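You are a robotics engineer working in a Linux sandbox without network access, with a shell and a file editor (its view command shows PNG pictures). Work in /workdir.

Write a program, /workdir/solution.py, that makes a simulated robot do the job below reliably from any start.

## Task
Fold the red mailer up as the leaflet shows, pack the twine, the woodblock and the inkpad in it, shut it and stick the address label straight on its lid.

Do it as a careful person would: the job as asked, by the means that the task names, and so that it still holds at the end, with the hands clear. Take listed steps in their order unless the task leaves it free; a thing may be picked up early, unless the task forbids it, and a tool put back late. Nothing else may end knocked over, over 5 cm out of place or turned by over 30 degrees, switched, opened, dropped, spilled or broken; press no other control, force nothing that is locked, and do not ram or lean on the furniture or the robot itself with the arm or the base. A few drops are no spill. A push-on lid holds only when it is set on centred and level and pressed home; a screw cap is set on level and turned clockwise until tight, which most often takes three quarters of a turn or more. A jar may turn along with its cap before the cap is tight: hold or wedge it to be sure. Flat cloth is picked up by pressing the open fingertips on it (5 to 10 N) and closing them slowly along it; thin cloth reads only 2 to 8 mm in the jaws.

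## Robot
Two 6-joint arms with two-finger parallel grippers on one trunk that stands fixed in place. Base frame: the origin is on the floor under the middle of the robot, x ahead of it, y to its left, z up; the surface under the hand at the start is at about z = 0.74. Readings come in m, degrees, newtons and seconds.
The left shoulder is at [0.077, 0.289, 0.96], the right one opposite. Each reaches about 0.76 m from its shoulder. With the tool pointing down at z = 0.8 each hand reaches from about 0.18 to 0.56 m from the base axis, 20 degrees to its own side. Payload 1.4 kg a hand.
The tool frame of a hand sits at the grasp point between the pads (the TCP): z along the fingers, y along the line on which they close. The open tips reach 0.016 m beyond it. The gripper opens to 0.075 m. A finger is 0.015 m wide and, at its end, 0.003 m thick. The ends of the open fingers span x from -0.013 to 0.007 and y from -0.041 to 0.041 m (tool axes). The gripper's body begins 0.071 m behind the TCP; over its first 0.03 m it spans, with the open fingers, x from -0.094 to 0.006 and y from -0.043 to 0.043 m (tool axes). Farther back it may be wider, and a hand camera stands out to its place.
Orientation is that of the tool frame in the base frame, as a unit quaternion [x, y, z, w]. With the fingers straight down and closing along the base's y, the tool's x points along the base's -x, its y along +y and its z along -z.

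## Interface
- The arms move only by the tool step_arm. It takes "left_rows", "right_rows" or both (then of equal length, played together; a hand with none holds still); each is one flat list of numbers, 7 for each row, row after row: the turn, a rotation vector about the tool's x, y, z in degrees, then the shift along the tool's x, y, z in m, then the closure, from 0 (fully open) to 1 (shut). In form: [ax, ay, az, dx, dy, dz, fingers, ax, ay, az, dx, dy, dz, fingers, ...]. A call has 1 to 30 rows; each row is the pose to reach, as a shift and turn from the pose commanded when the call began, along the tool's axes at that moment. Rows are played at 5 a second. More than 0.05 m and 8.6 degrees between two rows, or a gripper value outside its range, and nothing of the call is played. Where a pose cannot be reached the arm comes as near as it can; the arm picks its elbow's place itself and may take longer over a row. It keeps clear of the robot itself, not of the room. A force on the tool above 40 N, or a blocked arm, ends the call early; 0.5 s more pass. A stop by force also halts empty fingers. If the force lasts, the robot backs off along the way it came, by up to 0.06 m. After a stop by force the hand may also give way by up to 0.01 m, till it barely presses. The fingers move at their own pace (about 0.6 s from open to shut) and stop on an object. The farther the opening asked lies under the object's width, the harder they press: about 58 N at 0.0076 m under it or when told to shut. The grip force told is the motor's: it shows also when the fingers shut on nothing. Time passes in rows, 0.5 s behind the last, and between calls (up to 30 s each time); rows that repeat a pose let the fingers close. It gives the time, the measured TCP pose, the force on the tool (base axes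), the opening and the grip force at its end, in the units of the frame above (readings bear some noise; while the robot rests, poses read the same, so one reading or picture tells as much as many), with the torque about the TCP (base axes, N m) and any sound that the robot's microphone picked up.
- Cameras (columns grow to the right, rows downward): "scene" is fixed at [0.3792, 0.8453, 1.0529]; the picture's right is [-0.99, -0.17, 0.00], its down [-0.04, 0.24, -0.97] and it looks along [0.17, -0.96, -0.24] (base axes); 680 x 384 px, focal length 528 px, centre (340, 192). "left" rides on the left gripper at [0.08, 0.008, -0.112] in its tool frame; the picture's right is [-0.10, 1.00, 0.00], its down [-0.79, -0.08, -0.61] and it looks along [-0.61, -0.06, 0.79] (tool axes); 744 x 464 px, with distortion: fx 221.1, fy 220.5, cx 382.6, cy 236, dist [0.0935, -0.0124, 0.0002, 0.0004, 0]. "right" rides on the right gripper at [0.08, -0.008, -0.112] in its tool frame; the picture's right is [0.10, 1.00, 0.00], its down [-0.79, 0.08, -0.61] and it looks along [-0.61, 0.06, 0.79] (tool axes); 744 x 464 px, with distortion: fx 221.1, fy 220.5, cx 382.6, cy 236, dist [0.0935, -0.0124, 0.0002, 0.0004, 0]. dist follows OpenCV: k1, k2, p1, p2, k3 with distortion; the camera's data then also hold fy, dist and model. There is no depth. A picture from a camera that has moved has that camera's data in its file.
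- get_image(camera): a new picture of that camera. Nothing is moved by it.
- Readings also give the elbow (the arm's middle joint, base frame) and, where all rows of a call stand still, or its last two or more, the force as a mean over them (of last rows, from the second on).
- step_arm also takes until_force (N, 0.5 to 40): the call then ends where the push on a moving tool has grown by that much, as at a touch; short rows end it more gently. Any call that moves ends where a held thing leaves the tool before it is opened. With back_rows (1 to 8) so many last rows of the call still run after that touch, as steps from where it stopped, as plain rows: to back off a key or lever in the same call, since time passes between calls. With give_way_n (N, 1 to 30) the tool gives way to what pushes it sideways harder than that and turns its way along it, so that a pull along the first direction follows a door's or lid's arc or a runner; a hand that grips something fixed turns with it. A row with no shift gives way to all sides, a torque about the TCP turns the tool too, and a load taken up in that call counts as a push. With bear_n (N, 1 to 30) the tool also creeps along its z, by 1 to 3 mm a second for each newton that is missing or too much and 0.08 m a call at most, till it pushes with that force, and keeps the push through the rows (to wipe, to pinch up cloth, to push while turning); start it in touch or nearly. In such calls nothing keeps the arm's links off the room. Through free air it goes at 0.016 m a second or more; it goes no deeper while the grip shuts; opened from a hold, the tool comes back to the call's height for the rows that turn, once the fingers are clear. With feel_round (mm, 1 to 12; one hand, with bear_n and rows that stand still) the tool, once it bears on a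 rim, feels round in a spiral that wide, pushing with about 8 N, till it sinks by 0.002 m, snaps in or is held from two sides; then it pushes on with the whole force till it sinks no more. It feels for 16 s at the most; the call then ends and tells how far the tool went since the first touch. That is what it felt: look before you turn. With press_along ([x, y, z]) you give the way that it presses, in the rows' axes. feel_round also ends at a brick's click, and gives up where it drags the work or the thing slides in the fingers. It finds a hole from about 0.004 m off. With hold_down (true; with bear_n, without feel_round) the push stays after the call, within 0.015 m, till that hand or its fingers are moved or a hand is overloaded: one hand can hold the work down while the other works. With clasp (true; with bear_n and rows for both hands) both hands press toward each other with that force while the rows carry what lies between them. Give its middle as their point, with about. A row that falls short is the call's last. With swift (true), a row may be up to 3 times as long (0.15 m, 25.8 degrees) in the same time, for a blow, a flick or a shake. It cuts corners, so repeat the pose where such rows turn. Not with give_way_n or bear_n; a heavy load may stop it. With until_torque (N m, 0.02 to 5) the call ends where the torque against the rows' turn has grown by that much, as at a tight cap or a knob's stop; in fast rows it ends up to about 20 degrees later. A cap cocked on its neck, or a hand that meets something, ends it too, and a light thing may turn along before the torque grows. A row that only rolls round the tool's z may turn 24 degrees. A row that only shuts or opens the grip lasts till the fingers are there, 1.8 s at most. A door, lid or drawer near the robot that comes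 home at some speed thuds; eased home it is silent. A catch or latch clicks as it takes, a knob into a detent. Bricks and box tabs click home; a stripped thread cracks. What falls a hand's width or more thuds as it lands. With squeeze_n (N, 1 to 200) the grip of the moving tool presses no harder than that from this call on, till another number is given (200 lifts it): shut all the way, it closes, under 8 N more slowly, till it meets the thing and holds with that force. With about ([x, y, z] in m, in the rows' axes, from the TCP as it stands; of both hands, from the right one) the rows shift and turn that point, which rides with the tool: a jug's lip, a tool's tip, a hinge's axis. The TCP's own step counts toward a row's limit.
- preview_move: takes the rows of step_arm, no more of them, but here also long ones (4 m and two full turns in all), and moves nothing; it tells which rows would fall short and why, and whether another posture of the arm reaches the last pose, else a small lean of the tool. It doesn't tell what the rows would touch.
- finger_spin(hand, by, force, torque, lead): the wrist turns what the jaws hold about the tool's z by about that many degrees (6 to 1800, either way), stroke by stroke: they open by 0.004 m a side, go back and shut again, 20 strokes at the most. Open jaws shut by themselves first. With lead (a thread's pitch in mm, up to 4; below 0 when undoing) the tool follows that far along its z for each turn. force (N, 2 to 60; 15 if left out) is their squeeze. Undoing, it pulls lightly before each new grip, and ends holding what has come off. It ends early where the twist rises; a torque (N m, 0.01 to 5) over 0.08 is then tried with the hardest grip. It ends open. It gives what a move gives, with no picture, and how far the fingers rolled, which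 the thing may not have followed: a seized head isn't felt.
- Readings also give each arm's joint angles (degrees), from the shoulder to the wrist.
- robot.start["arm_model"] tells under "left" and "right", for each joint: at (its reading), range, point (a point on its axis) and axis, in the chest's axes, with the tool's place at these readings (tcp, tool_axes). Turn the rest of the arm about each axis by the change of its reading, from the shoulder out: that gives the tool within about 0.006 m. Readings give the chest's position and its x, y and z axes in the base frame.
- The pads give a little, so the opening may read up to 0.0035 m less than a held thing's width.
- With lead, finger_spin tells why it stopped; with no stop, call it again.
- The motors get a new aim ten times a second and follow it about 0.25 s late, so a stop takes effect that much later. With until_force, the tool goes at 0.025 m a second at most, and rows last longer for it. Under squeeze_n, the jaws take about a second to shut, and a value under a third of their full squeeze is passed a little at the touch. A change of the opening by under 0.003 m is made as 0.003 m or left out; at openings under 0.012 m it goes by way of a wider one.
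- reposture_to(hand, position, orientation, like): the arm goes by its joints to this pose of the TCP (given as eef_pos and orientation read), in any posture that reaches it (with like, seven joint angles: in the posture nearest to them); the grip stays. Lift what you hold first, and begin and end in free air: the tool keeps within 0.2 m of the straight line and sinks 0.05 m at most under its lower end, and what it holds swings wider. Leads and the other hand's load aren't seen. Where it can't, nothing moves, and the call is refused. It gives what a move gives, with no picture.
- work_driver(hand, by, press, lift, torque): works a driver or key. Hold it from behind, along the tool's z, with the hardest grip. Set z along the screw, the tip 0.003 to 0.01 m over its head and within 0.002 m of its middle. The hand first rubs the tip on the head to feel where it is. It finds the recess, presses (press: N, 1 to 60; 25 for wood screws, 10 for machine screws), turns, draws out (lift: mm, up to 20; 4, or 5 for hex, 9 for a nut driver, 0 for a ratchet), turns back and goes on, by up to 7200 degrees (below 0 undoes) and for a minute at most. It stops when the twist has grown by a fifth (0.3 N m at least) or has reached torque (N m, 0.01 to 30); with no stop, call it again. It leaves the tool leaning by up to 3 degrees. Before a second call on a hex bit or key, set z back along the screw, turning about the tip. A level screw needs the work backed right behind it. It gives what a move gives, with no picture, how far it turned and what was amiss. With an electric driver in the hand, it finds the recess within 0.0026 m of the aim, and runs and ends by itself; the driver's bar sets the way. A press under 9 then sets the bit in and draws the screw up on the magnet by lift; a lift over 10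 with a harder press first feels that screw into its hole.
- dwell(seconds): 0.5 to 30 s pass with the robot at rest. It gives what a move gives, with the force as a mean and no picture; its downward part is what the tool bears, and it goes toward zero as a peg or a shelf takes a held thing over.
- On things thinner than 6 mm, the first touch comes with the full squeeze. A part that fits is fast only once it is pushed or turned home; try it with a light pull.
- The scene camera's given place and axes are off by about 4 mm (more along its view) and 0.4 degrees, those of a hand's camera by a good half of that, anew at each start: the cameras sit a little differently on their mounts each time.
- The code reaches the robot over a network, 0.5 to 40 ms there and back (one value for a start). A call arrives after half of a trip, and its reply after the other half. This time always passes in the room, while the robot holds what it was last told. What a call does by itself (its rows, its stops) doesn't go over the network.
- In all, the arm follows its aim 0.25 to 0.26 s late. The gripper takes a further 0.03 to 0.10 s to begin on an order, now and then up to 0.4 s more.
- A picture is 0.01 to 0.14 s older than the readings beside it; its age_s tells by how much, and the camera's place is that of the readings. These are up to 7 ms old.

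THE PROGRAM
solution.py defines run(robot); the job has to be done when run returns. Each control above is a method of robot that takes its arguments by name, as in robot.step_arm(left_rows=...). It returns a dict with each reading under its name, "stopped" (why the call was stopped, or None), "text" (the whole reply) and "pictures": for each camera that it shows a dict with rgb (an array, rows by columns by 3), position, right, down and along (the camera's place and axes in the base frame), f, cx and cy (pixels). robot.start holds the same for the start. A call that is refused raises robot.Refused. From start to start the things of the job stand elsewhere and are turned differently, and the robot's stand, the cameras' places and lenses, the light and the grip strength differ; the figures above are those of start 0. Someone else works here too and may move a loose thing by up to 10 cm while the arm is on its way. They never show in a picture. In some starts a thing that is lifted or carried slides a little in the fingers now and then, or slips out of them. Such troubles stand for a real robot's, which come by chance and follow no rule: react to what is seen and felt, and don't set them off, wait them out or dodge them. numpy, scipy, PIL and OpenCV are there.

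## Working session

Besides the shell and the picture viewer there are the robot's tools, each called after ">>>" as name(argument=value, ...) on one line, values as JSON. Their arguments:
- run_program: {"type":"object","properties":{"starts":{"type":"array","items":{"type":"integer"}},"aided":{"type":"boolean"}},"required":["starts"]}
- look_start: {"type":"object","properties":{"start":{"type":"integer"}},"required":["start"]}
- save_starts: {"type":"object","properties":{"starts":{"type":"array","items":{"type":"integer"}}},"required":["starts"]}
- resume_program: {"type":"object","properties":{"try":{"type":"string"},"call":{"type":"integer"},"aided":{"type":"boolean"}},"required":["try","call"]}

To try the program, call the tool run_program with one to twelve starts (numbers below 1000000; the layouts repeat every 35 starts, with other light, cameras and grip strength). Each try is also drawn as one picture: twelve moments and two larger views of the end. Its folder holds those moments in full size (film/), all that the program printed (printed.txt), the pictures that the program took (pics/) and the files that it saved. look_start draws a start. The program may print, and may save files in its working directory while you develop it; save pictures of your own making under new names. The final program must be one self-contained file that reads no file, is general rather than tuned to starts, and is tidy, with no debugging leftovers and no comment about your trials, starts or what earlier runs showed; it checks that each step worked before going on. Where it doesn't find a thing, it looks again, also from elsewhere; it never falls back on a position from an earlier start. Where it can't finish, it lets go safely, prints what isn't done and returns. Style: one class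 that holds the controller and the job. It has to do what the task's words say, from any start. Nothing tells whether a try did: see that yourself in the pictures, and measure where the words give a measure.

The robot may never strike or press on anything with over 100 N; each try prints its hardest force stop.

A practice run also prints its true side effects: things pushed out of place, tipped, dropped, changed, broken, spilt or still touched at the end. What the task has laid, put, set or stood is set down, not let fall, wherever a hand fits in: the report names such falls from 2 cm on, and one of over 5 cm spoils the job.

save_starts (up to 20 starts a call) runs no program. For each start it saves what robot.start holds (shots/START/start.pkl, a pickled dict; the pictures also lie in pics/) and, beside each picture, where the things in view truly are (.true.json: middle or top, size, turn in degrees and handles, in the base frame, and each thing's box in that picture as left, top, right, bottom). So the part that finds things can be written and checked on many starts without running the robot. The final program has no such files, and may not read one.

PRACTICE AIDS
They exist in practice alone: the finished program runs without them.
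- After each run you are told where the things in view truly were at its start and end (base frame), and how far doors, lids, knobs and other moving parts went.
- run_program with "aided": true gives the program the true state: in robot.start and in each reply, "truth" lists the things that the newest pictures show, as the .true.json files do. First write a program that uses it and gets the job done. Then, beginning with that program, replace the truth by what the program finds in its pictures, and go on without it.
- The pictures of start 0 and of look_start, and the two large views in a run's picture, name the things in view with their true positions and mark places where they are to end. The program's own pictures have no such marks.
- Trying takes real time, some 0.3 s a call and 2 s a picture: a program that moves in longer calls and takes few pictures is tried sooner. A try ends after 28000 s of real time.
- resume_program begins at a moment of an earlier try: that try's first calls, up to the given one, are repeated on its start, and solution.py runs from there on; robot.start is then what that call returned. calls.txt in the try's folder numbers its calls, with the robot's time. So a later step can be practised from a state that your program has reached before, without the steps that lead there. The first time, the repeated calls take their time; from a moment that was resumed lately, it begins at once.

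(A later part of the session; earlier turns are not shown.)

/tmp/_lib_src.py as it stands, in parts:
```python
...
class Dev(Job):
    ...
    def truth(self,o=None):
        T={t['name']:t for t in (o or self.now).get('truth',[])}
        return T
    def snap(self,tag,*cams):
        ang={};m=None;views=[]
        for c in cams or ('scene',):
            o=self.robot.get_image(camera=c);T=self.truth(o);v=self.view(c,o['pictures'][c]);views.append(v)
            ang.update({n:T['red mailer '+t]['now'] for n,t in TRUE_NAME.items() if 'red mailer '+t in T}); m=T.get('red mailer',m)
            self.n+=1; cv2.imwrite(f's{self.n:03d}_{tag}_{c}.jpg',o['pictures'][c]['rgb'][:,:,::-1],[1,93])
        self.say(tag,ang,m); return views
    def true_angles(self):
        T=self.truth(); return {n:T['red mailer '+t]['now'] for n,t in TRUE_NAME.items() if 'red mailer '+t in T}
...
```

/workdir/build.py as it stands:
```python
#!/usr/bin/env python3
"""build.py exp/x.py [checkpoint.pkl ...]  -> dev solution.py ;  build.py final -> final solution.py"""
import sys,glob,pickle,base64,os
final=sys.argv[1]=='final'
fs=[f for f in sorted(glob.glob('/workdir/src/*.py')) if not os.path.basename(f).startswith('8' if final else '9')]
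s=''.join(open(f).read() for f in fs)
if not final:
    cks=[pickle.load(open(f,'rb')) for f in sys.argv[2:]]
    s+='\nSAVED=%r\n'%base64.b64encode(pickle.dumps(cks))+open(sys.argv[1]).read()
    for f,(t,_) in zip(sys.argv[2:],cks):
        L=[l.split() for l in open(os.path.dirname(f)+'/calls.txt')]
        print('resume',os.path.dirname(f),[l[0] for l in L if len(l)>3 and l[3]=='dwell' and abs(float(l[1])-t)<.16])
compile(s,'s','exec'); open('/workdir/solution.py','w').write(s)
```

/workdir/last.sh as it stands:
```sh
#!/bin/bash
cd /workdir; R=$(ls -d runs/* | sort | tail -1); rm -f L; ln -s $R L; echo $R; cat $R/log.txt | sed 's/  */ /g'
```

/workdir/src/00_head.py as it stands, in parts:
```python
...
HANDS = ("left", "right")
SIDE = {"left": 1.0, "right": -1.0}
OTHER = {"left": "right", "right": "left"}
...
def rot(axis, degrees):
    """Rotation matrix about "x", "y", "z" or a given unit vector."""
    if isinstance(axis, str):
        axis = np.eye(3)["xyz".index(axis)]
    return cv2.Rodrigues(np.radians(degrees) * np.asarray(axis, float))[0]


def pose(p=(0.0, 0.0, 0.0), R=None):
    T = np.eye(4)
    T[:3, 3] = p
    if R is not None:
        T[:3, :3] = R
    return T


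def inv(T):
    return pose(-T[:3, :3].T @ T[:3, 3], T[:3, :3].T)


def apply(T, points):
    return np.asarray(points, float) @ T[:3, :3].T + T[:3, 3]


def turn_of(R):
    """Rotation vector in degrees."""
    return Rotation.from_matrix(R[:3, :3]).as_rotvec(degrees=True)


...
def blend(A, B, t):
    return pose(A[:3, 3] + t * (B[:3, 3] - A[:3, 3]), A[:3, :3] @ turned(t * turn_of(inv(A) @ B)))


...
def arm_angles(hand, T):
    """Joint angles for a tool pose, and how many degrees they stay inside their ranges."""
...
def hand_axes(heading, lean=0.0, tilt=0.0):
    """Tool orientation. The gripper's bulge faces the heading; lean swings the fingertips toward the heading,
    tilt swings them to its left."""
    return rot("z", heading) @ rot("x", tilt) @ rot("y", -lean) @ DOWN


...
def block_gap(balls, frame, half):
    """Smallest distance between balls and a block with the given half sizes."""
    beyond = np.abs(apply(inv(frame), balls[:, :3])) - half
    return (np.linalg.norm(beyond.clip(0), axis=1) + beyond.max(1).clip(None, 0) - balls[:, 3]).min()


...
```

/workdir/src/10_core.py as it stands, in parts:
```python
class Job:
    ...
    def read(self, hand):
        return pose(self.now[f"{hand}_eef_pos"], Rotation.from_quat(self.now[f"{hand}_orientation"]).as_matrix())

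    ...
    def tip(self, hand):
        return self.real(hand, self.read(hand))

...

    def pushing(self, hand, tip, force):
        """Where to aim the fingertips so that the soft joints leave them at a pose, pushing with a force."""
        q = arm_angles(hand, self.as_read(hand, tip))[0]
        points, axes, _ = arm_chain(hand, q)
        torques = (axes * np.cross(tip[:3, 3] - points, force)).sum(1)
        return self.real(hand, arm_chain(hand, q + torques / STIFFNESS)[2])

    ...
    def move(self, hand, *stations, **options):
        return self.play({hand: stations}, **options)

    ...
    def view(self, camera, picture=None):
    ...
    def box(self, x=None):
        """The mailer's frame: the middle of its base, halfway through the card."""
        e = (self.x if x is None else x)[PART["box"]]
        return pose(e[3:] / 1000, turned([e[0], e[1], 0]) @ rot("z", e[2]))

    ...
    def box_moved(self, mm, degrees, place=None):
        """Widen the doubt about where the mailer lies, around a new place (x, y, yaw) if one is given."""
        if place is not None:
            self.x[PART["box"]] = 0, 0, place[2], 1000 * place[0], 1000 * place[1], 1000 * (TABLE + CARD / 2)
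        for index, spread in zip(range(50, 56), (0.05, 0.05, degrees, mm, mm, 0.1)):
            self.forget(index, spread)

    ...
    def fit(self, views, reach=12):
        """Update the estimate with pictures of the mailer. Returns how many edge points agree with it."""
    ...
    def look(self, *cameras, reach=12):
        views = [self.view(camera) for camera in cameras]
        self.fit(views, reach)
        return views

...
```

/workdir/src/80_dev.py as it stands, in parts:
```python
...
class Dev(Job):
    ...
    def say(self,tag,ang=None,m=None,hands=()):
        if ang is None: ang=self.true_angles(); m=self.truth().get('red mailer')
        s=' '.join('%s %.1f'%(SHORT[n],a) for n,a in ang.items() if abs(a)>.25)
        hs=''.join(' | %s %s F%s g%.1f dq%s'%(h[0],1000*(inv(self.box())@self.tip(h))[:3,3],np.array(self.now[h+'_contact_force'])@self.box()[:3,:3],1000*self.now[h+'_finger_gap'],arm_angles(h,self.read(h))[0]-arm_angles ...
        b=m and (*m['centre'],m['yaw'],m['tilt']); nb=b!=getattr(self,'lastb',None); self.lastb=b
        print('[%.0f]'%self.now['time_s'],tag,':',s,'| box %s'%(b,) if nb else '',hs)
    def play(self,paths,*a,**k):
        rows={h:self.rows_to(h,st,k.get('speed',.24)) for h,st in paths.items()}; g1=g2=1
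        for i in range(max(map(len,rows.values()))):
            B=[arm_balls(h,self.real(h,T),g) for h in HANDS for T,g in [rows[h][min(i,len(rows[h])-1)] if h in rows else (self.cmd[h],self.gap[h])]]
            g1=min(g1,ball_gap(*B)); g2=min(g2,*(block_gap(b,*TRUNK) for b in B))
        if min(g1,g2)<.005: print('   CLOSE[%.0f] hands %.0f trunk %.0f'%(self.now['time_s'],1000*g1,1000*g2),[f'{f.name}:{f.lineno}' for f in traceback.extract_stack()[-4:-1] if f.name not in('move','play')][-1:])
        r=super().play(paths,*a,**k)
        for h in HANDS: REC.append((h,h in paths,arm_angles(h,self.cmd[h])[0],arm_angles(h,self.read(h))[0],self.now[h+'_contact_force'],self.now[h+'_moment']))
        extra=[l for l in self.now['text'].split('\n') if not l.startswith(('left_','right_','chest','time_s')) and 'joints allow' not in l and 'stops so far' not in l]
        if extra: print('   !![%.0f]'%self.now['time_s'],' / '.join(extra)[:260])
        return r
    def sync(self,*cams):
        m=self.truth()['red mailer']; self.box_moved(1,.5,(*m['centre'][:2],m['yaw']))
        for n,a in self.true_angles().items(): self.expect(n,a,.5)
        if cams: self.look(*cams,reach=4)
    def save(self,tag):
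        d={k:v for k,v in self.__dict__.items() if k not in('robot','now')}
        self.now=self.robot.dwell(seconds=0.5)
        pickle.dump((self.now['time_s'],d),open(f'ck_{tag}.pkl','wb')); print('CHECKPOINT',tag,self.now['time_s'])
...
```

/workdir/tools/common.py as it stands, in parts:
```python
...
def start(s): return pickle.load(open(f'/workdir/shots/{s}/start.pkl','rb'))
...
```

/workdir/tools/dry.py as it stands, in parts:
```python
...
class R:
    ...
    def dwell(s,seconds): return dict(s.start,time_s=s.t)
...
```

```bash
cd /workdir && python3 - <<'E'
s=open('src/10_core.py').read()
s=s.replace("def pushing(self, hand, tip, force):","def pushing(self, hand, tip, force, aside=0.0):").replace("np.cross(tip[:3, 3] - points, force)","np.cross(apply(tip, [0, aside, 0]) - points, force)")
open('src/10_core.py','w').write(s)
s=open('src/80_dev.py').read()
s=s.replace("g%.1f dq%s'","g%.1f/%.0f'").replace("arm_angles(h,self.read(h))[0]-arm_angles(h,self.cmd[h])[0]) for h in hands)","self.now[h+'_grip_force']) for h in hands)")
open('src/80_dev.py','w').write(s)
E
cat > exp/e4.py <<'E'
TAIL=30
def experiment(j):
    at=j.at;B=j.box()[:3,:3]
    def P(p,g,phi,F,gc):   # inner tip at p, outer tip raised by phi
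        return (j.pushing('left',at(p,0,0,-phi)@pose([0,-g/2000,0]),B@F,g/2000),gc/1000)
    p=[-45,-44,1.5]
    j.move('left',P([-45,-44,6],75,-2.3,[0,0,0],75),P(p,75,-2.3,[0,0,-4],75),P(p,75,-2.3,[0,0,-20],75),speed=.06)
    j.say('down',hands=['left'])
    j.move('left',P(p,70,-2.3,[0,4,-20],0),None,speed=.04,squeeze_n=17); j.say('sq',hands=['left'])
    for phi in (3,8,12,15,18,21,25):
        g=j.now['left_finger_gap']*1000; p=1000*apply(inv(j.box())@j.tip('left'),[0,g/2000,0]); print(p); p[2]=0.5
        j.move('left',P(p,g,phi,[0,7,-20],0),speed=.04); j.say('B phi%d'%(phi),hands=['left'])
        if j.now['left_finger_gap']<.055: break
    j.move('left',(None,.075),None,None,None,squeeze_n=200);j.move('left',at([-45,-85,30],0,0,0)); j.say('free'); j.sync()
    j.save('ten')
E
./build.py exp/e4.py runs/012_start25/ck_flat.pkl; python3 tools/dry.py | grep -v '^\['
```

```text
resume runs/012_start25 ['121']
REACH left [array([ 42.,  87.,  14.,  91.,  82., -73.])] j.move('left',P(p,g,phi,[0,7,-20],0),speed=.04); j.say('B phi%d'%(phi)
REACH left [array([ 41.,  88.,  14.,  94.,  81., -74.])] j.move('left',P(p,g,phi,[0,7,-20],0),speed=.04); j.say('B phi%d'%(phi)
REACH left [array([ 41.,  88.,  14.,  96.,  80., -75.])] j.move('left',P(p,g,phi,[0,7,-20],0),speed=.04); j.say('B phi%d'%(phi)
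dry ok 171.9
```

>>> resume_program(try="runs/012_start25", call=121, aided=true)

```text
start 25: the program ran to its end; ended at 171 s after 10 calls; force stops 0; side effects: none; picture: runs/018_start25/film.png
truly, at the start (base frame, m): red mailer middle [0.436, 0.001, 0.741], turned -109.0 degrees; twine middle [0.38, 0.253, 0.749], turned -106.0 degrees; red mailer inside top [0.44, 0.0, 0.743], turned -109.0 degrees; woodblock middle [0.511, 0.273, 0.749], turned 9.0 degrees; inkpad middle [0.488, 0.34, 0.749], turned -96.0 degrees; address label middle [0.412, -0.366, 0.815], turned -74.0 degrees; red mailer right front ear middle [0.322, -0.076, 0.741], turned to -0.0 degrees (shut 90.0, open 0.0); red mailer right outer wall middle [0.399, -0.111, 0.741], turned to -0.0 degrees (shut 90.0, open 0.0); red mailer right wall top middle [0.389, -0.141, 0.741], turned to 0.0 degrees (shut 90.0, open 0.0); red mailer front wall middle [0.355, 0.028, 0.741], turned to 0.0 degrees (shut 90.0, open 0.0); red mailer right inner wall middle [0.379, -0.171, 0.741], turned to 0.0 degrees (shut 90.0, open 0.0); red mailer right back ear middle [0.481, -0.13, 0.741], turned to 0.0 degrees (shut 90.0, open 0.0); red mailer back wall middle [0.517, -0.026, 0.741], turned to -0.0 degrees (shut 90.0, open 0.0); red mailer left front ear middle [0.391, 0.132, 0.741], turned to -0.0 degrees (shut 90.0, open 0.0); red mailer left outer wall middle [0.474, 0.112, 0.741], turned to -0.0 degrees (shut 90.0, open 0.0); red mailer right lid wing middle [0.567, -0.146, 0.741], turned to 0.0 degrees (shut 90.0, open 0.0)
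truly, at the end (base frame, m): red mailer middle [0.42, 0.009, 0.742], turned -109.0 degrees; red mailer inside top [0.424, 0.007, 0.743], turned -109.0 degrees; woodblock middle [0.511, 0.273, 0.749], turned 9.0 degrees; inkpad middle [0.488, 0.34, 0.749], turned -96.0 degrees; address label middle [0.412, -0.366, 0.815], turned -74.0 degrees; red mailer front wall middle [0.34, 0.036, 0.744], turned to 5.0 degrees (shut 90.0, open 0.0); red mailer left front ear middle [0.376, 0.14, 0.744], turned to 0.0 degrees (shut 90.0, open 0.0); red mailer left outer wall middle [0.459, 0.12, 0.742], turned to 0.4 degrees (shut 90.0, open 0.0); red mailer right front ear middle [0.305, -0.068, 0.744], turned to -0.0 degrees (shut 90.0, open 0.0); red mailer left inner wall middle [0.479, 0.181, 0.742], turned to -0.0 degrees (shut 90.0, open 0.0); red mailer back wall middle [0.501, -0.019, 0.742], turned to -0.0 degrees (shut 90.0, open 0.0); red mailer right outer wall middle [0.382, -0.102, 0.742], turned to 0.0 degrees (shut 90.0, open 0.0); red mailer left back ear middle [0.536, 0.085, 0.742], turned to 0.2 degrees (shut 90.0, open 0.0); red mailer right wall top middle [0.372, -0.133, 0.742], turned to -0.0 degrees (shut 90.0, open 0.0); red mailer right back ear middle [0.464, -0.122, 0.742], turned to 0.0 degrees (shut 90.0, open 0.0); red mailer right inner wall middle [0.362, -0.163, 0.742], turned to -0.0 degrees (shut 90.0, open 0.0)
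truly, parts that move: red mailer right front ear turns from 90 (shut) to 0 (open) degrees: -0 at the start, -0 to -0 on the way, -0 at the end; red mailer right outer wall turns from 90 (shut) to 0 (open) degrees: -0 at the start, -0 to 0.1 on the way, 0 at the end; red mailer right wall top turns from 90 (shut) to 0 (open) degrees: 0 at the start, 0 to 0 on the way, -0 at the end; red mailer front wall turns from 90 (shut) to 0 (open) degrees: 0 at the start, 0 to 20 on the way, 5 at the end; red mailer right inner wall turns from 90 (shut) to 0 (open) degrees: 0 at the start, 0 to 0 on the way, -0 at the end; red mailer right back ear turns from 90 (shut) to 0 (open) degrees: 0 at the start, 0 to 0 on the way, 0 at the end; red mailer back wall turns from 90 (shut) to 0 (open) degrees: -0 at the start, -0 to -0 on the way, -0 at the end; red mailer left front ear turns from 90 (shut) to 0 (open) degrees: -0 at the start, -0 to -0 on the way, 0 at the end

CHECKPOINT ten 171.2
real 19
```

```bash
cd /workdir && ./last.sh
```

```text
runs/018_start25
[161] down : | box (0.418, 0.01, 0.741, -109.0, 0) | l [-44.5 -88. -2.3] F[ 0.3 0. 18.8] g74.9/0
[163] sq : front 0.3 | l [-44.2 -82. -2. ] F[ 1.1 -5.6 18.8] g64.8/16
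[-44.1 -49.6 -0.8]
[164] B phi3 : front 5.5 | l [-44.1 -80.7 0.8] F[-0.2 -6.8 15.8] g64.6/16
[-43.9 -48.4 -0.5]
[165] B phi8 : front 11.6 | l [-44.2 -79.7 3.8] F[ 2.6 -3.8 17.6] g64.3/15
[-44.1 -47.8 -0.4]
[166] B phi12 : front 16.1 | l [-44.1 -78.8 5.5] F[ 0.4 -8.4 18.1] g64.1/12
[-43.9 -47.4 -0.9]
[166] B phi15 : front 20.0 | l [-44.3 -78.1 7.3] F[ 0.5 -7.5 18.4] g63.8/11
[-44.1 -47.2 -0.8]
[168] B phi18 : front 5.0 | box (0.418, 0.009, 0.741, -109.0, 0) | l [-43.9 -72.8 7. ] F[-0.7 -6.7 15.6] g49.5/0
[170] free : front 5.0 Louter 0.4 | box (0.42, 0.009, 0.742, -109.0, 0) 
CHECKPOINT ten 171.2
real 19
```

```bash
cd /workdir && cat > src/81_cal.py <<'E'
def park(h): return pose([0.27,0.36*SIDE[h],0.93],hand_axes(-40*SIDE[h]))
def calib(j):
    m=j.truth()['red mailer']; j.box_moved(10,3,(*m['centre'][:2],m['yaw']))
    j.fit([j.view(c,p) for c,p in j.robot.start['pictures'].items()],32)
    c=np.array([.385,0,.7415])
    for h in HANDS:
        s=SIDE[h]
        j.move(OTHER[h],park(OTHER[h]))
        for dx,dy,z,head,lean,tilt in [(0,.07,.12,-60,15,0),(.08,.2,.09,-100,5,-15),(-.02,.16,.09,-80,40,10),(.1,.05,.05,-40,35,0),(.05,0,.05,0,15,-20),(-.05,0,.04,-45,-10,0),(0,.02,.04,-110,20,25),(-.03,.12,.09,-10,0,15)]:
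            T=pose(c+[dx,s*dy,z],hand_axes(s*head,lean,s*tilt))
            j.move(h,T,None); a=j.tip(h); n=j.fit([j.view(h)],20)
    print('cal',j.x[50:56],m['centre'],m['yaw'])
E
cat > exp/e6.py <<'E'
TAIL=30
def experiment(j):
    calib(j)
    at=j.at;B=j.box()[:3,:3];h='right'
    j.move(h,at([-45,-85,40],0),None); j.look(h); j.save('cal')
    def P(p,g,phi,F,gc):   # inner tip at p, outer tip raised by phi
        return (j.pushing(h,at(p,0,0,-phi)@pose([0,-g/2000,0]),B@F,g/2000),gc/1000)
    p=[-45,-43,1.5]
    j.move(h,P([-45,-43,6],75,-2.3,[0,0,0],75),P([-45,-43,-2],75,-2.3,[0,0,0],75),None,P(p,75,-2.3,[0,0,-22],75),speed=.06)
    j.say('down',hands=[h])
    j.move(h,P(p,70,-2.3,[0,8,-22],66),None,speed=.04); j.say('sq',hands=[h])
    for phi,gc in ((8,65),(15,64),(21,62),(28,60),(35,58),(42,56)):
        g=j.now[h+'_finger_gap']*1000; p=1000*apply(inv(j.box())@j.tip(h),[0,g/2000,0]); print(p); p[2]=0.5
        j.move(h,P(p,g,phi,[0,8,-22],gc),speed=.04); j.say('B phi%d'%(phi),hands=[h])
        if j.true_angles()['front']<phi*.8: break
    j.move(h,(at([-45,-81,45],0,0,-phi),.075),at([-45,-85,50],0,0,0)); j.say('free'); j.sync()
    j.save('ten')
E
./build.py exp/e6.py
```

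```text
(no output)
```

>>> run_program(starts=[18], aided=true)

```text
start 18: the program ran to its end; ended at 56 s after 46 calls; force stops 0; side effects: none; picture: runs/019_start18/film.png
truly, at the start (base frame, m): red mailer middle [0.412, -0.105, 0.741], turned -5.0 degrees; twine middle [0.256, 0.166, 0.749], turned -22.0 degrees; red mailer inside top [0.412, -0.101, 0.743], turned -5.0 degrees; woodblock middle [0.309, 0.249, 0.749], turned 77.0 degrees; inkpad middle [0.532, 0.226, 0.749], turned -88.0 degrees; address label middle [0.517, -0.427, 0.815], turned -65.0 degrees; red mailer left lid wing middle [0.328, 0.073, 0.741], turned to 0.0 degrees (shut 90.0, open 0.0); red mailer left front ear middle [0.296, -0.18, 0.741], turned to -0.0 degrees (shut 90.0, open 0.0); red mailer front wall middle [0.405, -0.19, 0.741], turned to 0.0 degrees (shut 90.0, open 0.0); red mailer lid middle [0.425, 0.064, 0.741], turned to -0.0 degrees (shut 90.0, open 0.0); red mailer left back ear middle [0.309, -0.012, 0.741], turned to 0.0 degrees (shut 90.0, open 0.0); red mailer left outer wall middle [0.295, -0.095, 0.741], turned to -0.0 degrees (shut 90.0, open 0.0); red mailer tuck flap middle [0.432, 0.144, 0.741], turned to -0.0 degrees (shut 90.0, open 0.0); red mailer left wall top middle [0.262, -0.093, 0.741], turned to 0.0 degrees (shut 90.0, open 0.0); red mailer left inner wall middle [0.231, -0.09, 0.741], turned to 0.0 degrees (shut 90.0, open 0.0); red mailer back wall middle [0.419, -0.019, 0.741], turned to -0.0 degrees (shut 90.0, open 0.0)
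truly, at the end (base frame, m): red mailer middle [0.412, -0.1, 0.742], turned -5.0 degrees; twine middle [0.256, 0.166, 0.749], turned -22.0 degrees; red mailer inside top [0.412, -0.096, 0.743], turned -5.0 degrees; woodblock middle [0.309, 0.249, 0.749], turned 77.0 degrees; inkpad middle [0.532, 0.226, 0.749], turned -88.0 degrees; address label middle [0.517, -0.427, 0.815], turned -65.0 degrees; red mailer front wall middle [0.404, -0.185, 0.747], turned to 11.7 degrees (shut 90.0, open 0.0); red mailer left front ear middle [0.295, -0.174, 0.747], turned to 0.0 degrees (shut 90.0, open 0.0); red mailer left outer wall middle [0.295, -0.09, 0.742], turned to 0.4 degrees (shut 90.0, open 0.0); red mailer left wall top middle [0.263, -0.087, 0.742], turned to -0.0 degrees (shut 90.0, open 0.0); red mailer right front ear middle [0.514, -0.193, 0.747], turned to 0.0 degrees (shut 90.0, open 0.0); red mailer left inner wall middle [0.231, -0.084, 0.742], turned to -0.0 degrees (shut 90.0, open 0.0); red mailer back wall middle [0.419, -0.015, 0.742], turned to -0.0 degrees (shut 90.0, open 0.0); red mailer right outer wall middle [0.529, -0.111, 0.742], turned to 0.2 degrees (shut 90.0, open 0.0); red mailer left back ear middle [0.31, -0.007, 0.742], turned to 0.0 degrees (shut 90.0, open 0.0); red mailer right wall top middle [0.561, -0.113, 0.742], turned to -0.0 degrees (shut 90.0, open 0.0)
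truly, parts that move: red mailer left lid wing turns from 90 (shut) to 0 (open) degrees: 0 at the start, 0 to 0 on the way, 0 at the end; red mailer left front ear turns from 90 (shut) to 0 (open) degrees: -0 at the start, -0 to -0 on the way, 0 at the end; red mailer front wall turns from 90 (shut) to 0 (open) degrees: 0 at the start, 0 to 35.1 on the way, 11.7 at the end; red mailer lid turns from 90 (shut) to 0 (open) degrees: -0 at the start, -0 to -0 on the way, -0 at the end; red mailer left back ear turns from 90 (shut) to 0 (open) degrees: 0 at the start, 0 to 0 on the way, 0 at the end; red mailer left outer wall turns from 90 (shut) to 0 (open) degrees: -0 at the start, -0 to 0.5 on the way, 0.4 at the end; red mailer tuck flap turns from 90 (shut) to 0 (open) degrees: -0 at the start, -0 to -0 on the way, -0 at the end; red mailer left wall top turns from 90 (shut) to 0 (open) degrees: 0 at the start, 0 to 0 on the way, -0 at the end
 
CHECKPOINT ten 55.9
real 74
```

```bash
cd /workdir && ./last.sh
```

```text
runs/019_start18
cal [ 0. -0. -4.8 409.8 -103.4 741.5] [0.412, -0.105, 0.741] -5.0
CHECKPOINT cal 45.1
[47] down : | box (0.412, -0.105, 0.741, -5.0, 0) | r [-44.5 -82.4 -1.7] F[ 0.5 2.5 22.2] g74.9/0
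[48] sq : front 0.3 | r [-45.2 -77.7 -0.9] F[ 4. -7.4 21.6] g67.1/10
[-45.3 -44.2 0.2]
[49] B phi8 : front 12.1 | r [-44.8 -76.7 4.6] F[ 1.5 -8.3 20.3] g66.7/7
[-44.8 -43.7 0.1]
[50] B phi15 : front 20.8 | r [-44.7 -75.1 8.8] F[-0.8 -8.6 20.1] g65.9/13
[-44.7 -43.3 0.3]
[51] B phi21 : front 27.9 | r [-44.6 -74.2 11.5] F[ 0.3 -8.6 20. ] g63.6/10
[-44.5 -44.6 -0.1]
[52] B phi28 : front 35.1 | r [-44.3 -72.6 14.3] F[ 0.2 -8.8 19.3] g62.0/8
[-44.3 -45.3 -0.4]
[53] B phi35 : front 11.7 Louter 0.5 | box (0.412, -0.103, 0.741, -5.0, 0) | r [-44.3 -69.6 16.3] F[ 0.3 -6.8 18. ] g57.7/0
[55] free : front 11.7 Louter 0.4 | box (0.412, -0.1, 0.742, -5.0, 0) 
CHECKPOINT ten 55.9
real 74
```

```bash
cd /workdir && cat > exp/e7.py <<'E'
TAIL=30
def experiment(j):
    at=j.at;B=j.box()[:3,:3];h='right'
    def A(th,r=48):
        c,s=np.cos(np.radians(th)),np.sin(np.radians(th))
        return at([-30,-56.5-r*c-3*s,r*s-3*c],0,0,np.interp(th,[30,90],[55,30]))
    j.move(h,(at([-30,-125,50],0,0,30),0),at([-30,-125,3],0,0,55))
    j.move('left',(at([-30,40,80],0,0,-35),0),at([-30,40,5],0,0,-35))
    j.move('left',at([-30,40,0],0,0,-35),j.pushing('left',at([-30,40,1],0,0,-35),[0,0,-18]),None,speed=.05); j.say('hold',hands=['left'])
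    j.move(h,at([-30,-108,3],0,0,55),None,speed=.04); j.say('under',hands=[h])
    back=12
    for th in (25,45,60,75,90,105,120,135,150):
        j.move(h,*[A(t) for t in np.linspace(back,th,5)],None,speed=.08); j.say('push %d'%th,hands=[h])
        back=max(12,th-60)
        j.move(h,*[A(t) for t in np.linspace(th,back,5)],None,speed=.08); j.say('  back',hands=[h])
        if j.true_angles()['front']<8: return
    j.now=j.robot.dwell(seconds=15); j.snap('d','right','scene')
    j.save('front')
E
./build.py exp/e7.py runs/019_start18/ck_ten.pkl; python3 tools/dry.py
```

```text
resume runs/019_start18 ['46']
dry ok 98.30000000000001
```

>>> resume_program(try="runs/019_start18", call=46, aided=true)

```text
start 18: the program ran to its end; ended at 67 s after 6 calls; force stops 0; side effects: kit box is still touched; kit box front is still touched; kit label feed is still touched; picture: runs/020_start18/film.png
truly, at the start (base frame, m): red mailer middle [0.412, -0.105, 0.741], turned -5.0 degrees; twine middle [0.256, 0.166, 0.749], turned -22.0 degrees; red mailer inside top [0.412, -0.101, 0.743], turned -5.0 degrees; woodblock middle [0.309, 0.249, 0.749], turned 77.0 degrees; inkpad middle [0.532, 0.226, 0.749], turned -88.0 degrees; address label middle [0.517, -0.427, 0.815], turned -65.0 degrees; red mailer left lid wing middle [0.328, 0.073, 0.741], turned to 0.0 degrees (shut 90.0, open 0.0); red mailer left front ear middle [0.296, -0.18, 0.741], turned to -0.0 degrees (shut 90.0, open 0.0); red mailer front wall middle [0.405, -0.19, 0.741], turned to 0.0 degrees (shut 90.0, open 0.0); red mailer lid middle [0.425, 0.064, 0.741], turned to -0.0 degrees (shut 90.0, open 0.0); red mailer left back ear middle [0.309, -0.012, 0.741],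 turned to 0.0 degrees (shut 90.0, open 0.0); red mailer left outer wall middle [0.295, -0.095, 0.741], turned to -0.0 degrees (shut 90.0, open 0.0); red mailer tuck flap middle [0.432, 0.144, 0.741], turned to -0.0 degrees (shut 90.0, open 0.0); red mailer left wall top middle [0.262, -0.093, 0.741], turned to 0.0 degrees (shut 90.0, open 0.0); red mailer left inner wall middle [0.231, -0.09, 0.741], turned to 0.0 degrees (shut 90.0, open 0.0); red mailer back wall middle [0.419, -0.019, 0.741], turned to -0.0 degrees (shut 90.0, open 0.0)
truly, at the end (base frame, m): red mailer middle [0.411, -0.096, 0.741], turned -7.0 degrees; twine middle [0.256, 0.166, 0.749], turned -22.0 degrees; red mailer inside top [0.411, -0.092, 0.743], turned -7.0 degrees; woodblock middle [0.309, 0.249, 0.749], turned 77.0 degrees; address label middle [0.517, -0.426, 0.815], turned -65.0 degrees; red mailer back wall middle [0.42, -0.011, 0.741], turned to 0.0 degrees (shut 90.0, open 0.0); red mailer front wall middle [0.401, -0.181, 0.742], turned to 0.3 degrees (shut 90.0, open 0.0); red mailer left back ear middle [0.311, 0.0, 0.742], turned to 0.0 degrees (shut 90.0, open 0.0); red mailer left front ear middle [0.292, -0.168, 0.742], turned to 0.0 degrees (shut 90.0, open 0.0); red mailer left outer wall middle [0.294, -0.083, 0.742], turned to 0.0 degrees (shut 90.0, open 0.0); red mailer lid middle [0.43, 0.072, 0.742], turned to -0.0 degrees (shut 90.0, open 0.0); red mailer left wall top middle [0.262, -0.079, 0.742], turned to -0.0 degrees (shut 90.0, open 0.0); red mailer right front ear middle [0.51, -0.193, 0.742], turned to 0.0 degrees (shut 90.0, open 0.0); red mailer right back ear middle [0.529, -0.025, 0.742], turned to 0.0 degrees (shut 90.0, open 0.0); red mailer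 left lid wing middle [0.332, 0.084, 0.742], turned to 0.0 degrees (shut 90.0, open 0.0); red mailer right outer wall middle [0.527, -0.11, 0.742], turned to 0.1 degrees (shut 90.0, open 0.0)
truly, parts that move: red mailer left lid wing turns from 90 (shut) to 0 (open) degrees: 0 at the start, 0 to 0 on the way, 0 at the end; red mailer left front ear turns from 90 (shut) to 0 (open) degrees: -0 at the start, -0 to -0 on the way, 0 at the end; red mailer front wall turns from 90 (shut) to 0 (open) degrees: 0 at the start, 0 to 35.1 on the way, 0.3 at the end; red mailer lid turns from 90 (shut) to 0 (open) degrees: -0 at the start, -0 to -0 on the way, -0 at the end; red mailer left back ear turns from 90 (shut) to 0 (open) degrees: 0 at the start, 0 to 0 on the way, 0 at the end; red mailer left outer wall turns from 90 (shut) to 0 (open) degrees: -0 at the start, -0 to 0.5 on the way, 0 at the end; red mailer tuck flap turns from 90 (shut) to 0 (open) degrees: -0 at the start, -0 to -0 on the way, -0 at the end; red mailer left wall top turns from 90 (shut) to 0 (open) degrees: 0 at the start, 0 to 0 on the way, -0 at the end
.1 -4.   3.4] g0.0/41
real 12
```

```bash
cd /workdir && ./last.sh
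```

```text
runs/020_start18
 !![58] the right forearm leant on something, up to 25 N / stopped in row 7 (right hand): the arm was blocked (forearm on something outside); the commanded pose is now the measured one
 !![61] the right forearm leant on something, up to 10 N
 !![63] the right forearm leant on something, up to 8 N
[63] hold : front 11.7 Louter 0.4 | box (0.412, -0.1, 0.741, -5.0, 0) | l [-29.4 43.5 -1.2] F[ 1.1 1.2 18.7] g0.0/42
 !![64] the right forearm leant on something, up to 39 N / hardest press of base, trunk or arm so far: 38 N
[64] under : front 11.7 Louter 0.4 | r [ -27.6 -113.9 10.2] F[-12.8 -4.6 17.7] g0.0/41
 !![65] the right forearm leant on something, up to 36 N / hardest press of base, trunk or arm so far: 38 N / stopped in row 3 (right hand): the arm was blocked (forearm on something outside); the commanded pose is now the measured one
[65] push 25 : front 11.7 Louter 0.4 | box (0.412, -0.101, 0.742, -5.0, 0) | r [ -22.4 -113. 12.9] F[-2.1 -1.1 3.7] g0.0/41
 !![67] the right forearm leant on something, up to 5 N / hardest press of base, trunk or arm so far: 38 N
[67] back : front 0.3 | box (0.411, -0.096, 0.741, -7.0, 0) | r [ -27.5 -108.7 1.8] F[-1.1 -4. 3.4] g0.0/41
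real 12
```

```bash
cd /workdir && python3 - <<'E'
s=open('src/80_dev.py').read()
s=s.replace("g1=g2=1\n","g1=g2=g3=1\n").replace("        if min(g1,g2)<.005: print('   CLOSE[%.0f] hands %.0f trunk %.0f'%(self.now['time_s'],1000*g1,1000*g2)","            for o in BLOCKS: g3=min(g3,*(block_gap(b,*o) for b in B))\n        if min(g1,g2,g3)<.005: print('   CLOSE[%.0f] hands %.0f trunk %.0f obst %.0f'%(self.now['time_s'],1000*g1,1000*g2,1000*g3)")
s=s.replace("REC=[]\n","REC=[];BLOCKS=[]\ndef feeder(x,y,yaw): BLOCKS.append((pose([x,y,.7775],rot('z',yaw))@pose([0,.031,0]),np.array([.06,.072,.038])))\n")
open('src/80_dev.py','w').write(s)
E
cat > exp/e7.py <<'E'
TAIL=30
feeder(.517,-.427,-65)
def experiment(j):
    at=j.at;B=j.box()[:3,:3];h='right'
    def A(th,r=44):
        c,s=np.cos(np.radians(th)),np.sin(np.radians(th))
        return at([-30,-56.5-r*c-3*s,r*s-3*c],0,0,32)
    j.move(h,(at([-30,-125,50],0,0,30),0),at([-30,-125,3],0,0,32))
    j.move('left',(at([-30,40,80],0,0,-35),0),at([-30,40,5],0,0,-35))
    j.move('left',at([-30,40,0],0,0,-35),None,j.pushing('left',at([-30,40,1],0,0,-35),B@[0,-4,-18]),None,speed=.05); j.say('hold',hands=['left'])
    j.move(h,at([-30,-104,4],0,0,32),None,speed=.04); j.say('under',hands=[h])
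    back=12
    for th in (25,45,60,75,90,105,120,135,150):
        j.move(h,*[A(t) for t in np.linspace(back,th,5)],None,speed=.08); j.say('push %d'%th,hands=[h])
        back=max(12,th-75)
        j.move(h,*[A(t) for t in np.linspace(th,back,5)],None,speed=.08); j.say('  back',hands=[h])
        if j.true_angles()['front']<8: return
    j.now=j.robot.dwell(seconds=15); j.snap('d','right','scene')
    j.save('front')
E
./build.py exp/e7.py runs/019_start18/ck_ten.pkl; python3 tools/dry.py
```

```text
resume runs/019_start18 ['46']
dry ok 97.10000000000004
```

>>> resume_program(try="runs/019_start18", call=46, aided=true)

```text
start 18: the program ran to its end; ended at 115 s after 26 calls; force stops 0; side effects: kit box is still touched; kit box front is still touched; picture: runs/021_start18/film.png
truly, at the start (base frame, m): red mailer middle [0.412, -0.105, 0.741], turned -5.0 degrees; twine middle [0.256, 0.166, 0.749], turned -22.0 degrees; red mailer inside top [0.412, -0.101, 0.743], turned -5.0 degrees; woodblock middle [0.309, 0.249, 0.749], turned 77.0 degrees; inkpad middle [0.532, 0.226, 0.749], turned -88.0 degrees; address label middle [0.517, -0.427, 0.815], turned -65.0 degrees; red mailer left lid wing middle [0.328, 0.073, 0.741], turned to 0.0 degrees (shut 90.0, open 0.0); red mailer left front ear middle [0.296, -0.18, 0.741], turned to -0.0 degrees (shut 90.0, open 0.0); red mailer front wall middle [0.405, -0.19, 0.741], turned to 0.0 degrees (shut 90.0, open 0.0); red mailer lid middle [0.425, 0.064, 0.741], turned to -0.0 degrees (shut 90.0, open 0.0); red mailer left back ear middle [0.309, -0.012, 0.741], turned to 0.0 degrees (shut 90.0, open 0.0); red mailer left outer wall middle [0.295, -0.095, 0.741], turned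 to -0.0 degrees (shut 90.0, open 0.0); red mailer tuck flap middle [0.432, 0.144, 0.741], turned to -0.0 degrees (shut 90.0, open 0.0); red mailer left wall top middle [0.262, -0.093, 0.741], turned to 0.0 degrees (shut 90.0, open 0.0); red mailer left inner wall middle [0.231, -0.09, 0.741], turned to 0.0 degrees (shut 90.0, open 0.0); red mailer back wall middle [0.419, -0.019, 0.741], turned to -0.0 degrees (shut 90.0, open 0.0)
truly, at the end (base frame, m): red mailer middle [0.412, -0.101, 0.741], turned -5.0 degrees; twine middle [0.256, 0.166, 0.749], turned -22.0 degrees; red mailer inside top [0.412, -0.097, 0.743], turned -5.0 degrees; woodblock middle [0.309, 0.249, 0.749], turned 77.0 degrees; inkpad middle [0.532, 0.226, 0.749], turned -88.0 degrees; address label middle [0.517, -0.427, 0.815], turned -65.0 degrees; red mailer front wall middle [0.406, -0.165, 0.769], turned to 73.7 degrees (shut 90.0, open 0.0); red mailer back wall middle [0.419, -0.016, 0.742], turned to 0.1 degrees (shut 90.0, open 0.0); red mailer left front ear middle [0.297, -0.156, 0.768], turned to -0.5 degrees (shut 90.0, open 0.0); red mailer left back ear middle [0.31, -0.008, 0.742], turned to 0.0 degrees (shut 90.0, open 0.0); red mailer left outer wall middle [0.295, -0.091, 0.742], turned to 0.1 degrees (shut 90.0, open 0.0); red mailer lid middle [0.426, 0.068, 0.742], turned to -0.1 degrees (shut 90.0, open 0.0); red mailer left wall top middle [0.262, -0.088, 0.742], turned to -0.0 degrees (shut 90.0, open 0.0); red mailer left lid wing middle [0.328, 0.077, 0.742], turned to 0.0 degrees (shut 90.0, open 0.0); red mailer right front ear middle [0.516, -0.175, 0.768], turned to -0.5 degrees (shut 90.0, open 0.0); red mailer right back ear middle [0.528, -0.027, 0.742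], turned to 0.0 degrees (shut 90.0, open 0.0)
truly, parts that move: red mailer left lid wing turns from 90 (shut) to 0 (open) degrees: 0 at the start, 0 to 0 on the way, 0 at the end; red mailer left front ear turns from 90 (shut) to 0 (open) degrees: -0 at the start, -9.4 to -0 on the way, -0.5 at the end; red mailer front wall turns from 90 (shut) to 0 (open) degrees: 0 at the start, 0 to 139.9 on the way, 73.7 at the end; red mailer lid turns from 90 (shut) to 0 (open) degrees: -0 at the start, -0.1 to -0 on the way, -0.1 at the end; red mailer left back ear turns from 90 (shut) to 0 (open) degrees: 0 at the start, 0 to 0 on the way, 0 at the end; red mailer left outer wall turns from 90 (shut) to 0 (open) degrees: -0 at the start, -0 to 0.4 on the way, 0.1 at the end; red mailer tuck flap turns from 90 (shut) to 0 (open) degrees: -0 at the start, -0 to -0 on the way, -0 at the end; red mailer left wall top turns from 90 (shut) to 0 (open) degrees: 0 at the start, 0 to 0 on the way, -0 at the end
HECKPOINT front 114.9
real 70
```

```bash
cd /workdir && ./last.sh
```

```text
runs/021_start18
[62] hold : front 11.7 Louter 0.4 | box (0.412, -0.1, 0.741, -5.0, 0) | l [-31.3 39.9 -0.8] F[ 3.5 4. 18.9] g0.0/41
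[64] under : front 10.3 Louter 0.4 | r [ -29.5 -109.3 0.5] F[ 1. -6.3 2.4] g0.0/41
[65] push 25 : front 19.3 Louter 0.4 | r [ -29.5 -107.4 9.7] F[ 2.3 -6.1 -0.5] g0.0/40
[67] back : front 11.7 Louter 0.4 | r [ -29.5 -109.6 2. ] F[-0.6 -4.8 0.7] g0.0/41
[69] push 45 : front 31.6 Louter 0.4 | box (0.412, -0.1, 0.742, -5.0, 0) | r [ -29.3 -101.9 21.2] F[ 0.2 -5.3 -1.3] g0.0/40
[70] back : front 12.0 Louter 0.4 | box (0.412, -0.1, 0.741, -5.0, 0) | r [ -29.6 -109.4 1.9] F[-2.6 -4.5 3.3] g0.0/40
[72] push 60 : front 40.2 Louter 0.4 | r [-29.4 -96.5 28.3] F[ 1. -7.7 -1.1] g0.0/40
[74] back : front 13.0 Louter 0.4 | r [ -29.6 -109.2 3.1] F[ 0.4 -4.4 2.3] g0.0/41
[76] push 75 : front 51.2 Louter 0.4 | r [-30.1 -88.3 33.4] F[ 0.3 -8.1 4.6] g0.0/41
[78] back : front 15.8 Louter 0.4 | r [ -29.8 -107.5 3.4] F[-0.2 -5.2 2.7] g0.0/41
[79] push 90 : front 71.3 Louter 0.4 | r [-30.1 -69.1 37.2] F[ 0. -3.9 -0.7] g0.0/40
[81] back : front 33.8 Louter 0.4 | box (0.412, -0.101, 0.741, -5.0, 0) | r [ -30.4 -100.8 7.7] F[-1.4 0.5 1. ] g0.0/41
[84] push 105 : front 87.4 Louter 0.3 | r [-30.8 -58.3 38.2] F[ 0.5 -4.9 0.5] g0.0/41
[85] back : front 42.7 Louter 0.3 | r [-30. -97.1 19.1] F[-0. 0.2 1.1] g0.0/41
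[88] push 120 : front 108.5 Louter 0.3 | r [-31.7 -44.8 35.2] F[-0.7 -4.7 1.5] g0.0/40
[90] back : front 54.3 Louter 0.3 | r [-29.7 -90.6 27.5] F[ 0.1 -0.1 1.2] g0.0/41
[92] push 135 : front 127.3 Louter 0.3 | r [-30.8 -33. 31.6] F[-2.3 -4.6 1.9] g0.0/40
[94] back : front 64.6 Louter 0.3 | r [-29. -81.4 36.3] F[-1.6 0.5 1.4] g0.0/41
[96] push 150 : front 139.9 Lfe -9.4 Rfe -9.4 | r [-31.2 -25.3 26.1] F[-1.8 -8.3 8.4] g0.0/41
[98] back : front 73.7 Lfe -0.5 Rfe -0.5 | r [-29.8 -70.8 39.4] F[ 1.9 -0.3 -2.7] g0.0/41
[114] d : front 73.7 Lfe -0.5 Rfe -0.5 
CHECKPOINT front 114.9
real 70
```

```bash
cd /workdir && cat > exp/e7.py <<'E'
TAIL=30
feeder(.517,-.427,-65)
def experiment(j):
    at=j.at;B=j.box()[:3,:3];h='right'
    def A(th,r=48):
        c,s=np.cos(np.radians(th)),np.sin(np.radians(th))
        return at([-30,-56.5-r*c-3*s,r*s-3*c],0,0,32)
    back=70
    for th,t in ((140,0),(140,0),(140,5),(140,30),(155,0),(170,0),(185,0)):
        if th==155: 
            j.move('left',at([-30,40,10],0,0,-35),at([-30,50,10],0,0,-35),at([-30,50,0],0,0,-35),None,j.pushing('left',at([-30,50,1],0,0,-35),B@[0,-4,-18]),None,speed=.05)
        j.move(h,*[A(t) for t in np.linspace(back,th,5)],None,speed=.08); j.say('push %d'%th,hands=[h])
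        if t: j.now=j.robot.dwell(seconds=t); j.say('held %d'%t,hands=[h])
        if th==170: j.snap('d','right','scene','left')
        j.move(h,*[A(t) for t in np.linspace(th,back,5)],None,speed=.08); j.say('  back')
E
./build.py exp/e7.py runs/021_start18/ck_front.pkl
```

```text
resume runs/021_start18 ['72']
```

>>> resume_program(try="runs/021_start18", call=72, aided=true)

```text
start 18: the program ran to its end; ended at 184 s after 20 calls; force stops 1, the hardest at 42 N; side effects: kit box is still touched; picture: runs/022_start18/film.png
truly, at the start (base frame, m): red mailer middle [0.412, -0.105, 0.741], turned -5.0 degrees; twine middle [0.256, 0.166, 0.749], turned -22.0 degrees; red mailer inside top [0.412, -0.101, 0.743], turned -5.0 degrees; woodblock middle [0.309, 0.249, 0.749], turned 77.0 degrees; inkpad middle [0.532, 0.226, 0.749], turned -88.0 degrees; address label middle [0.517, -0.427, 0.815], turned -65.0 degrees; red mailer left lid wing middle [0.328, 0.073, 0.741], turned to 0.0 degrees (shut 90.0, open 0.0); red mailer left front ear middle [0.296, -0.18, 0.741], turned to -0.0 degrees (shut 90.0, open 0.0); red mailer front wall middle [0.405, -0.19, 0.741], turned to 0.0 degrees (shut 90.0, open 0.0); red mailer lid middle [0.425, 0.064, 0.741], turned to -0.0 degrees (shut 90.0, open 0.0); red mailer left back ear middle [0.309, -0.012, 0.741], turned to 0.0 degrees (shut 90.0, open 0.0); red mailer left outer wall middle [0.295, -0.095, 0.741], turned to -0.0 degrees (shut 90.0, open 0.0); red mailer tuck flap middle [0.432, 0.144, 0.741], turned to -0.0 degrees (shut 90.0, open 0.0); red mailer left wall top middle [0.262, -0.093, 0.741], turned to 0.0 degrees (shut 90.0, open 0.0); red mailer left inner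 wall middle [0.231, -0.09, 0.741], turned to 0.0 degrees (shut 90.0, open 0.0); red mailer back wall middle [0.419, -0.019, 0.741], turned to -0.0 degrees (shut 90.0, open 0.0)
truly, at the end (base frame, m): red mailer middle [0.41, -0.093, 0.741], turned -6.0 degrees; twine middle [0.256, 0.166, 0.749], turned -22.0 degrees; red mailer inside top [0.41, -0.089, 0.743], turned -6.0 degrees; woodblock middle [0.309, 0.249, 0.749], turned 77.0 degrees; address label middle [0.517, -0.427, 0.815], turned -65.0 degrees; red mailer back wall middle [0.418, -0.008, 0.742], turned to 0.2 degrees (shut 90.0, open 0.0); red mailer front wall middle [0.404, -0.149, 0.77], turned to 90.7 degrees (shut 90.0, open 0.0); red mailer left front ear middle [0.299, -0.154, 0.769], turned to -38.3 degrees (shut 90.0, open 0.0); red mailer left back ear middle [0.309, 0.001, 0.742], turned to 0.5 degrees (shut 90.0, open 0.0); red mailer left outer wall middle [0.293, -0.082, 0.742], turned to 0.9 degrees (shut 90.0, open 0.0); red mailer lid middle [0.426, 0.075, 0.742], turned to -0.3 degrees (shut 90.0, open 0.0); red mailer left wall top middle [0.261, -0.079, 0.742], turned to -0.1 degrees (shut 90.0, open 0.0); red mailer right front ear middle [0.507, -0.175, 0.769], turned to -38.3 degrees (shut 90.0, open 0.0); red mailer left lid wing middle [0.328, 0.086, 0.742], turned to 0.1 degrees (shut 90.0, open 0.0); red mailer right back ear middle [0.527, -0.02, 0.742], turned to 0.3 degrees (shut 90.0, open 0.0); red mailer right outer wall middle [0.527, -0.105, 0.742], turned to 0.9 degrees (shut 90.0, open 0.0)
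truly, parts that move: red mailer left lid wing turns from 90 (shut) to 0 (open) degrees: 0 at the start, 0 to 0.1 on the way, 0.1 at the end; red mailer left front ear turns from 90 (shut) to 0 (open) degrees: -0 at the start, -71.5 to -0 on the way, -38.3 at the end; red mailer front wall turns from 90 (shut) to 0 (open) degrees: 0 at the start, 0 to 159.1 on the way, 90.7 at the end; red mailer lid turns from 90 (shut) to 0 (open) degrees: -0 at the start, -0.3 to -0 on the way, -0.3 at the end; red mailer left back ear turns from 90 (shut) to 0 (open) degrees: 0 at the start, 0 to 0.5 on the way, 0.5 at the end; red mailer left outer wall turns from 90 (shut) to 0 (open) degrees: -0 at the start, -0 to 0.9 on the way, 0.9 at the end; red mailer tuck flap turns from 90 (shut) to 0 (open) degrees: -0 at the start, -0 to -0 on the way, -0 at the end; red mailer left wall top turns from 90 (shut) to 0 (open) degrees: 0 at the start, -0.1 to 0 on the way, -0.1 at the end
093, 0.741, -6.0, 0) 
real 82
```

```bash
cd /workdir && ./last.sh
```

```text
runs/022_start18
[117] push 140 : front 134.3 Lfe -0.5 Rfe -0.5 | r [-30.8 -26. 33.1] F[-0.5 -2.8 3. ] g0.0/41
[118] back : front 73.4 Lfe -0.5 Rfe -0.5 
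[120] push 140 : front 135.6 Lfe -1.9 Rfe -1.9 | r [-30.3 -25. 32.3] F[-2.4 -3.7 4.3] g0.0/41
[122] back : front 74.9 Lfe -1.3 Rfe -1.3 
[124] push 140 : front 135.4 Lfe -1.9 Rfe -1.9 | r [-30.5 -25.5 32. ] F[-1.4 -4. 3.9] g0.0/41
[129] held 5 : front 135.6 Lfe -2.3 Rfe -2.3 | r [-30.5 -25.4 31.9] F[-1.9 -3.7 2.8] g0.0/40
[131] back : front 78.4 Lfe -1.3 Rfe -1.3 
[133] push 140 : front 135.5 Lfe -1.8 Rfe -1.8 | r [-30.9 -24.2 33.2] F[-4.1 -4.8 4.4] g0.0/41
[163] held 30 : front 136.1 Lfe -3.1 Rfe -3.1 | r [-30.9 -23.9 33.2] F[ 0.7 -3.1 2.7] g0.0/41
[165] back : front 79.4 Lfe -1.1 Rfe -1.1 
[170] push 155 : front 144.4 Lfe -19.5 Rfe -19.5 | box (0.411, -0.101, 0.741, -5.0, 0) | r [-31.9 -19. 26. ] F[ 1.2 -10.2 13.2] g0.0/41
[173] back : front 81.9 Lfe -7.7 Rfe -7.7 
[176] push 170 : front 152.3 Lfe -44.2 Rfe -44.2 | r [-32.7 -15.9 19.9] F[ 2.1 -14.5 20.8] g0.0/41
[176] d : front 153.7 Lfe -49.6 Rfe -49.6 
[178] back : front 86.5 Lfe -32.4 Rfe -32.4 
 !![181] stopped in row 10 (right hand): the force on the tool passed its limit at 42 N (the readings are from after the stop); the commanded pose is now the measured one
[181] push 185 : front 159.1 Lfe -71.5 Rfe -71.5 | box (0.409, -0.096, 0.741, -5.0, 0) | r [-33.6 -9.5 17.5] F[ 2.2 -1.2 4.9] g0.0/0
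[184] back : front 90.7 lid -0.3 Lfe -38.3 Lbe 0.5 Louter 0.9 Rfe -38.3 Rbe 0.3 Router 0.9 | box (0.41, -0.093, 0.741, -6.0, 0) 
real 82
```

```bash
cd /workdir && cat > exp/e8.py <<'E'
TAIL=30
feeder(.517,-.427,-65)
def experiment(j):
    at=j.at;h='right'
    for N,d,turn in ((5,(0,.06),0),(12,(0,-.06),0),(5,(0,0),-30),(12,(0,0),30),(8,(0,.03),-20)):
        j.sync()
        j.move(h,(at([0,40,20],20),.075),at([0,40,0],20),None,speed=.1)
        T=at([0,40,1],20); j.move(h,j.pushing(h,T,[0,0,-N]),None); j.say('press %d'%N,hands=[h])
        G=pose(T[:3,3]+[*d,0],rot('z',turn)@T[:3,:3])
        j.move(h,*[j.pushing(h,blend(T,G,t),[0,0,-N]) for t in (.25,.5)],speed=.04); j.say(' half',hands=[h])
        j.move(h,*[j.pushing(h,blend(T,G,t),[0,0,-N]) for t in (.75,1)],speed=.04); j.say(' end %s %s'%(d,turn),hands=[h]); print(turn_of(j.tip(h)@inv(T)),100*np.array(j.now[h+'_moment']))
        j.move(h,pose([0,0,.02])@j.tip(h))
E
./build.py exp/e8.py runs/019_start18/ck_cal.pkl
```

```text
resume runs/019_start18 ['37']
```

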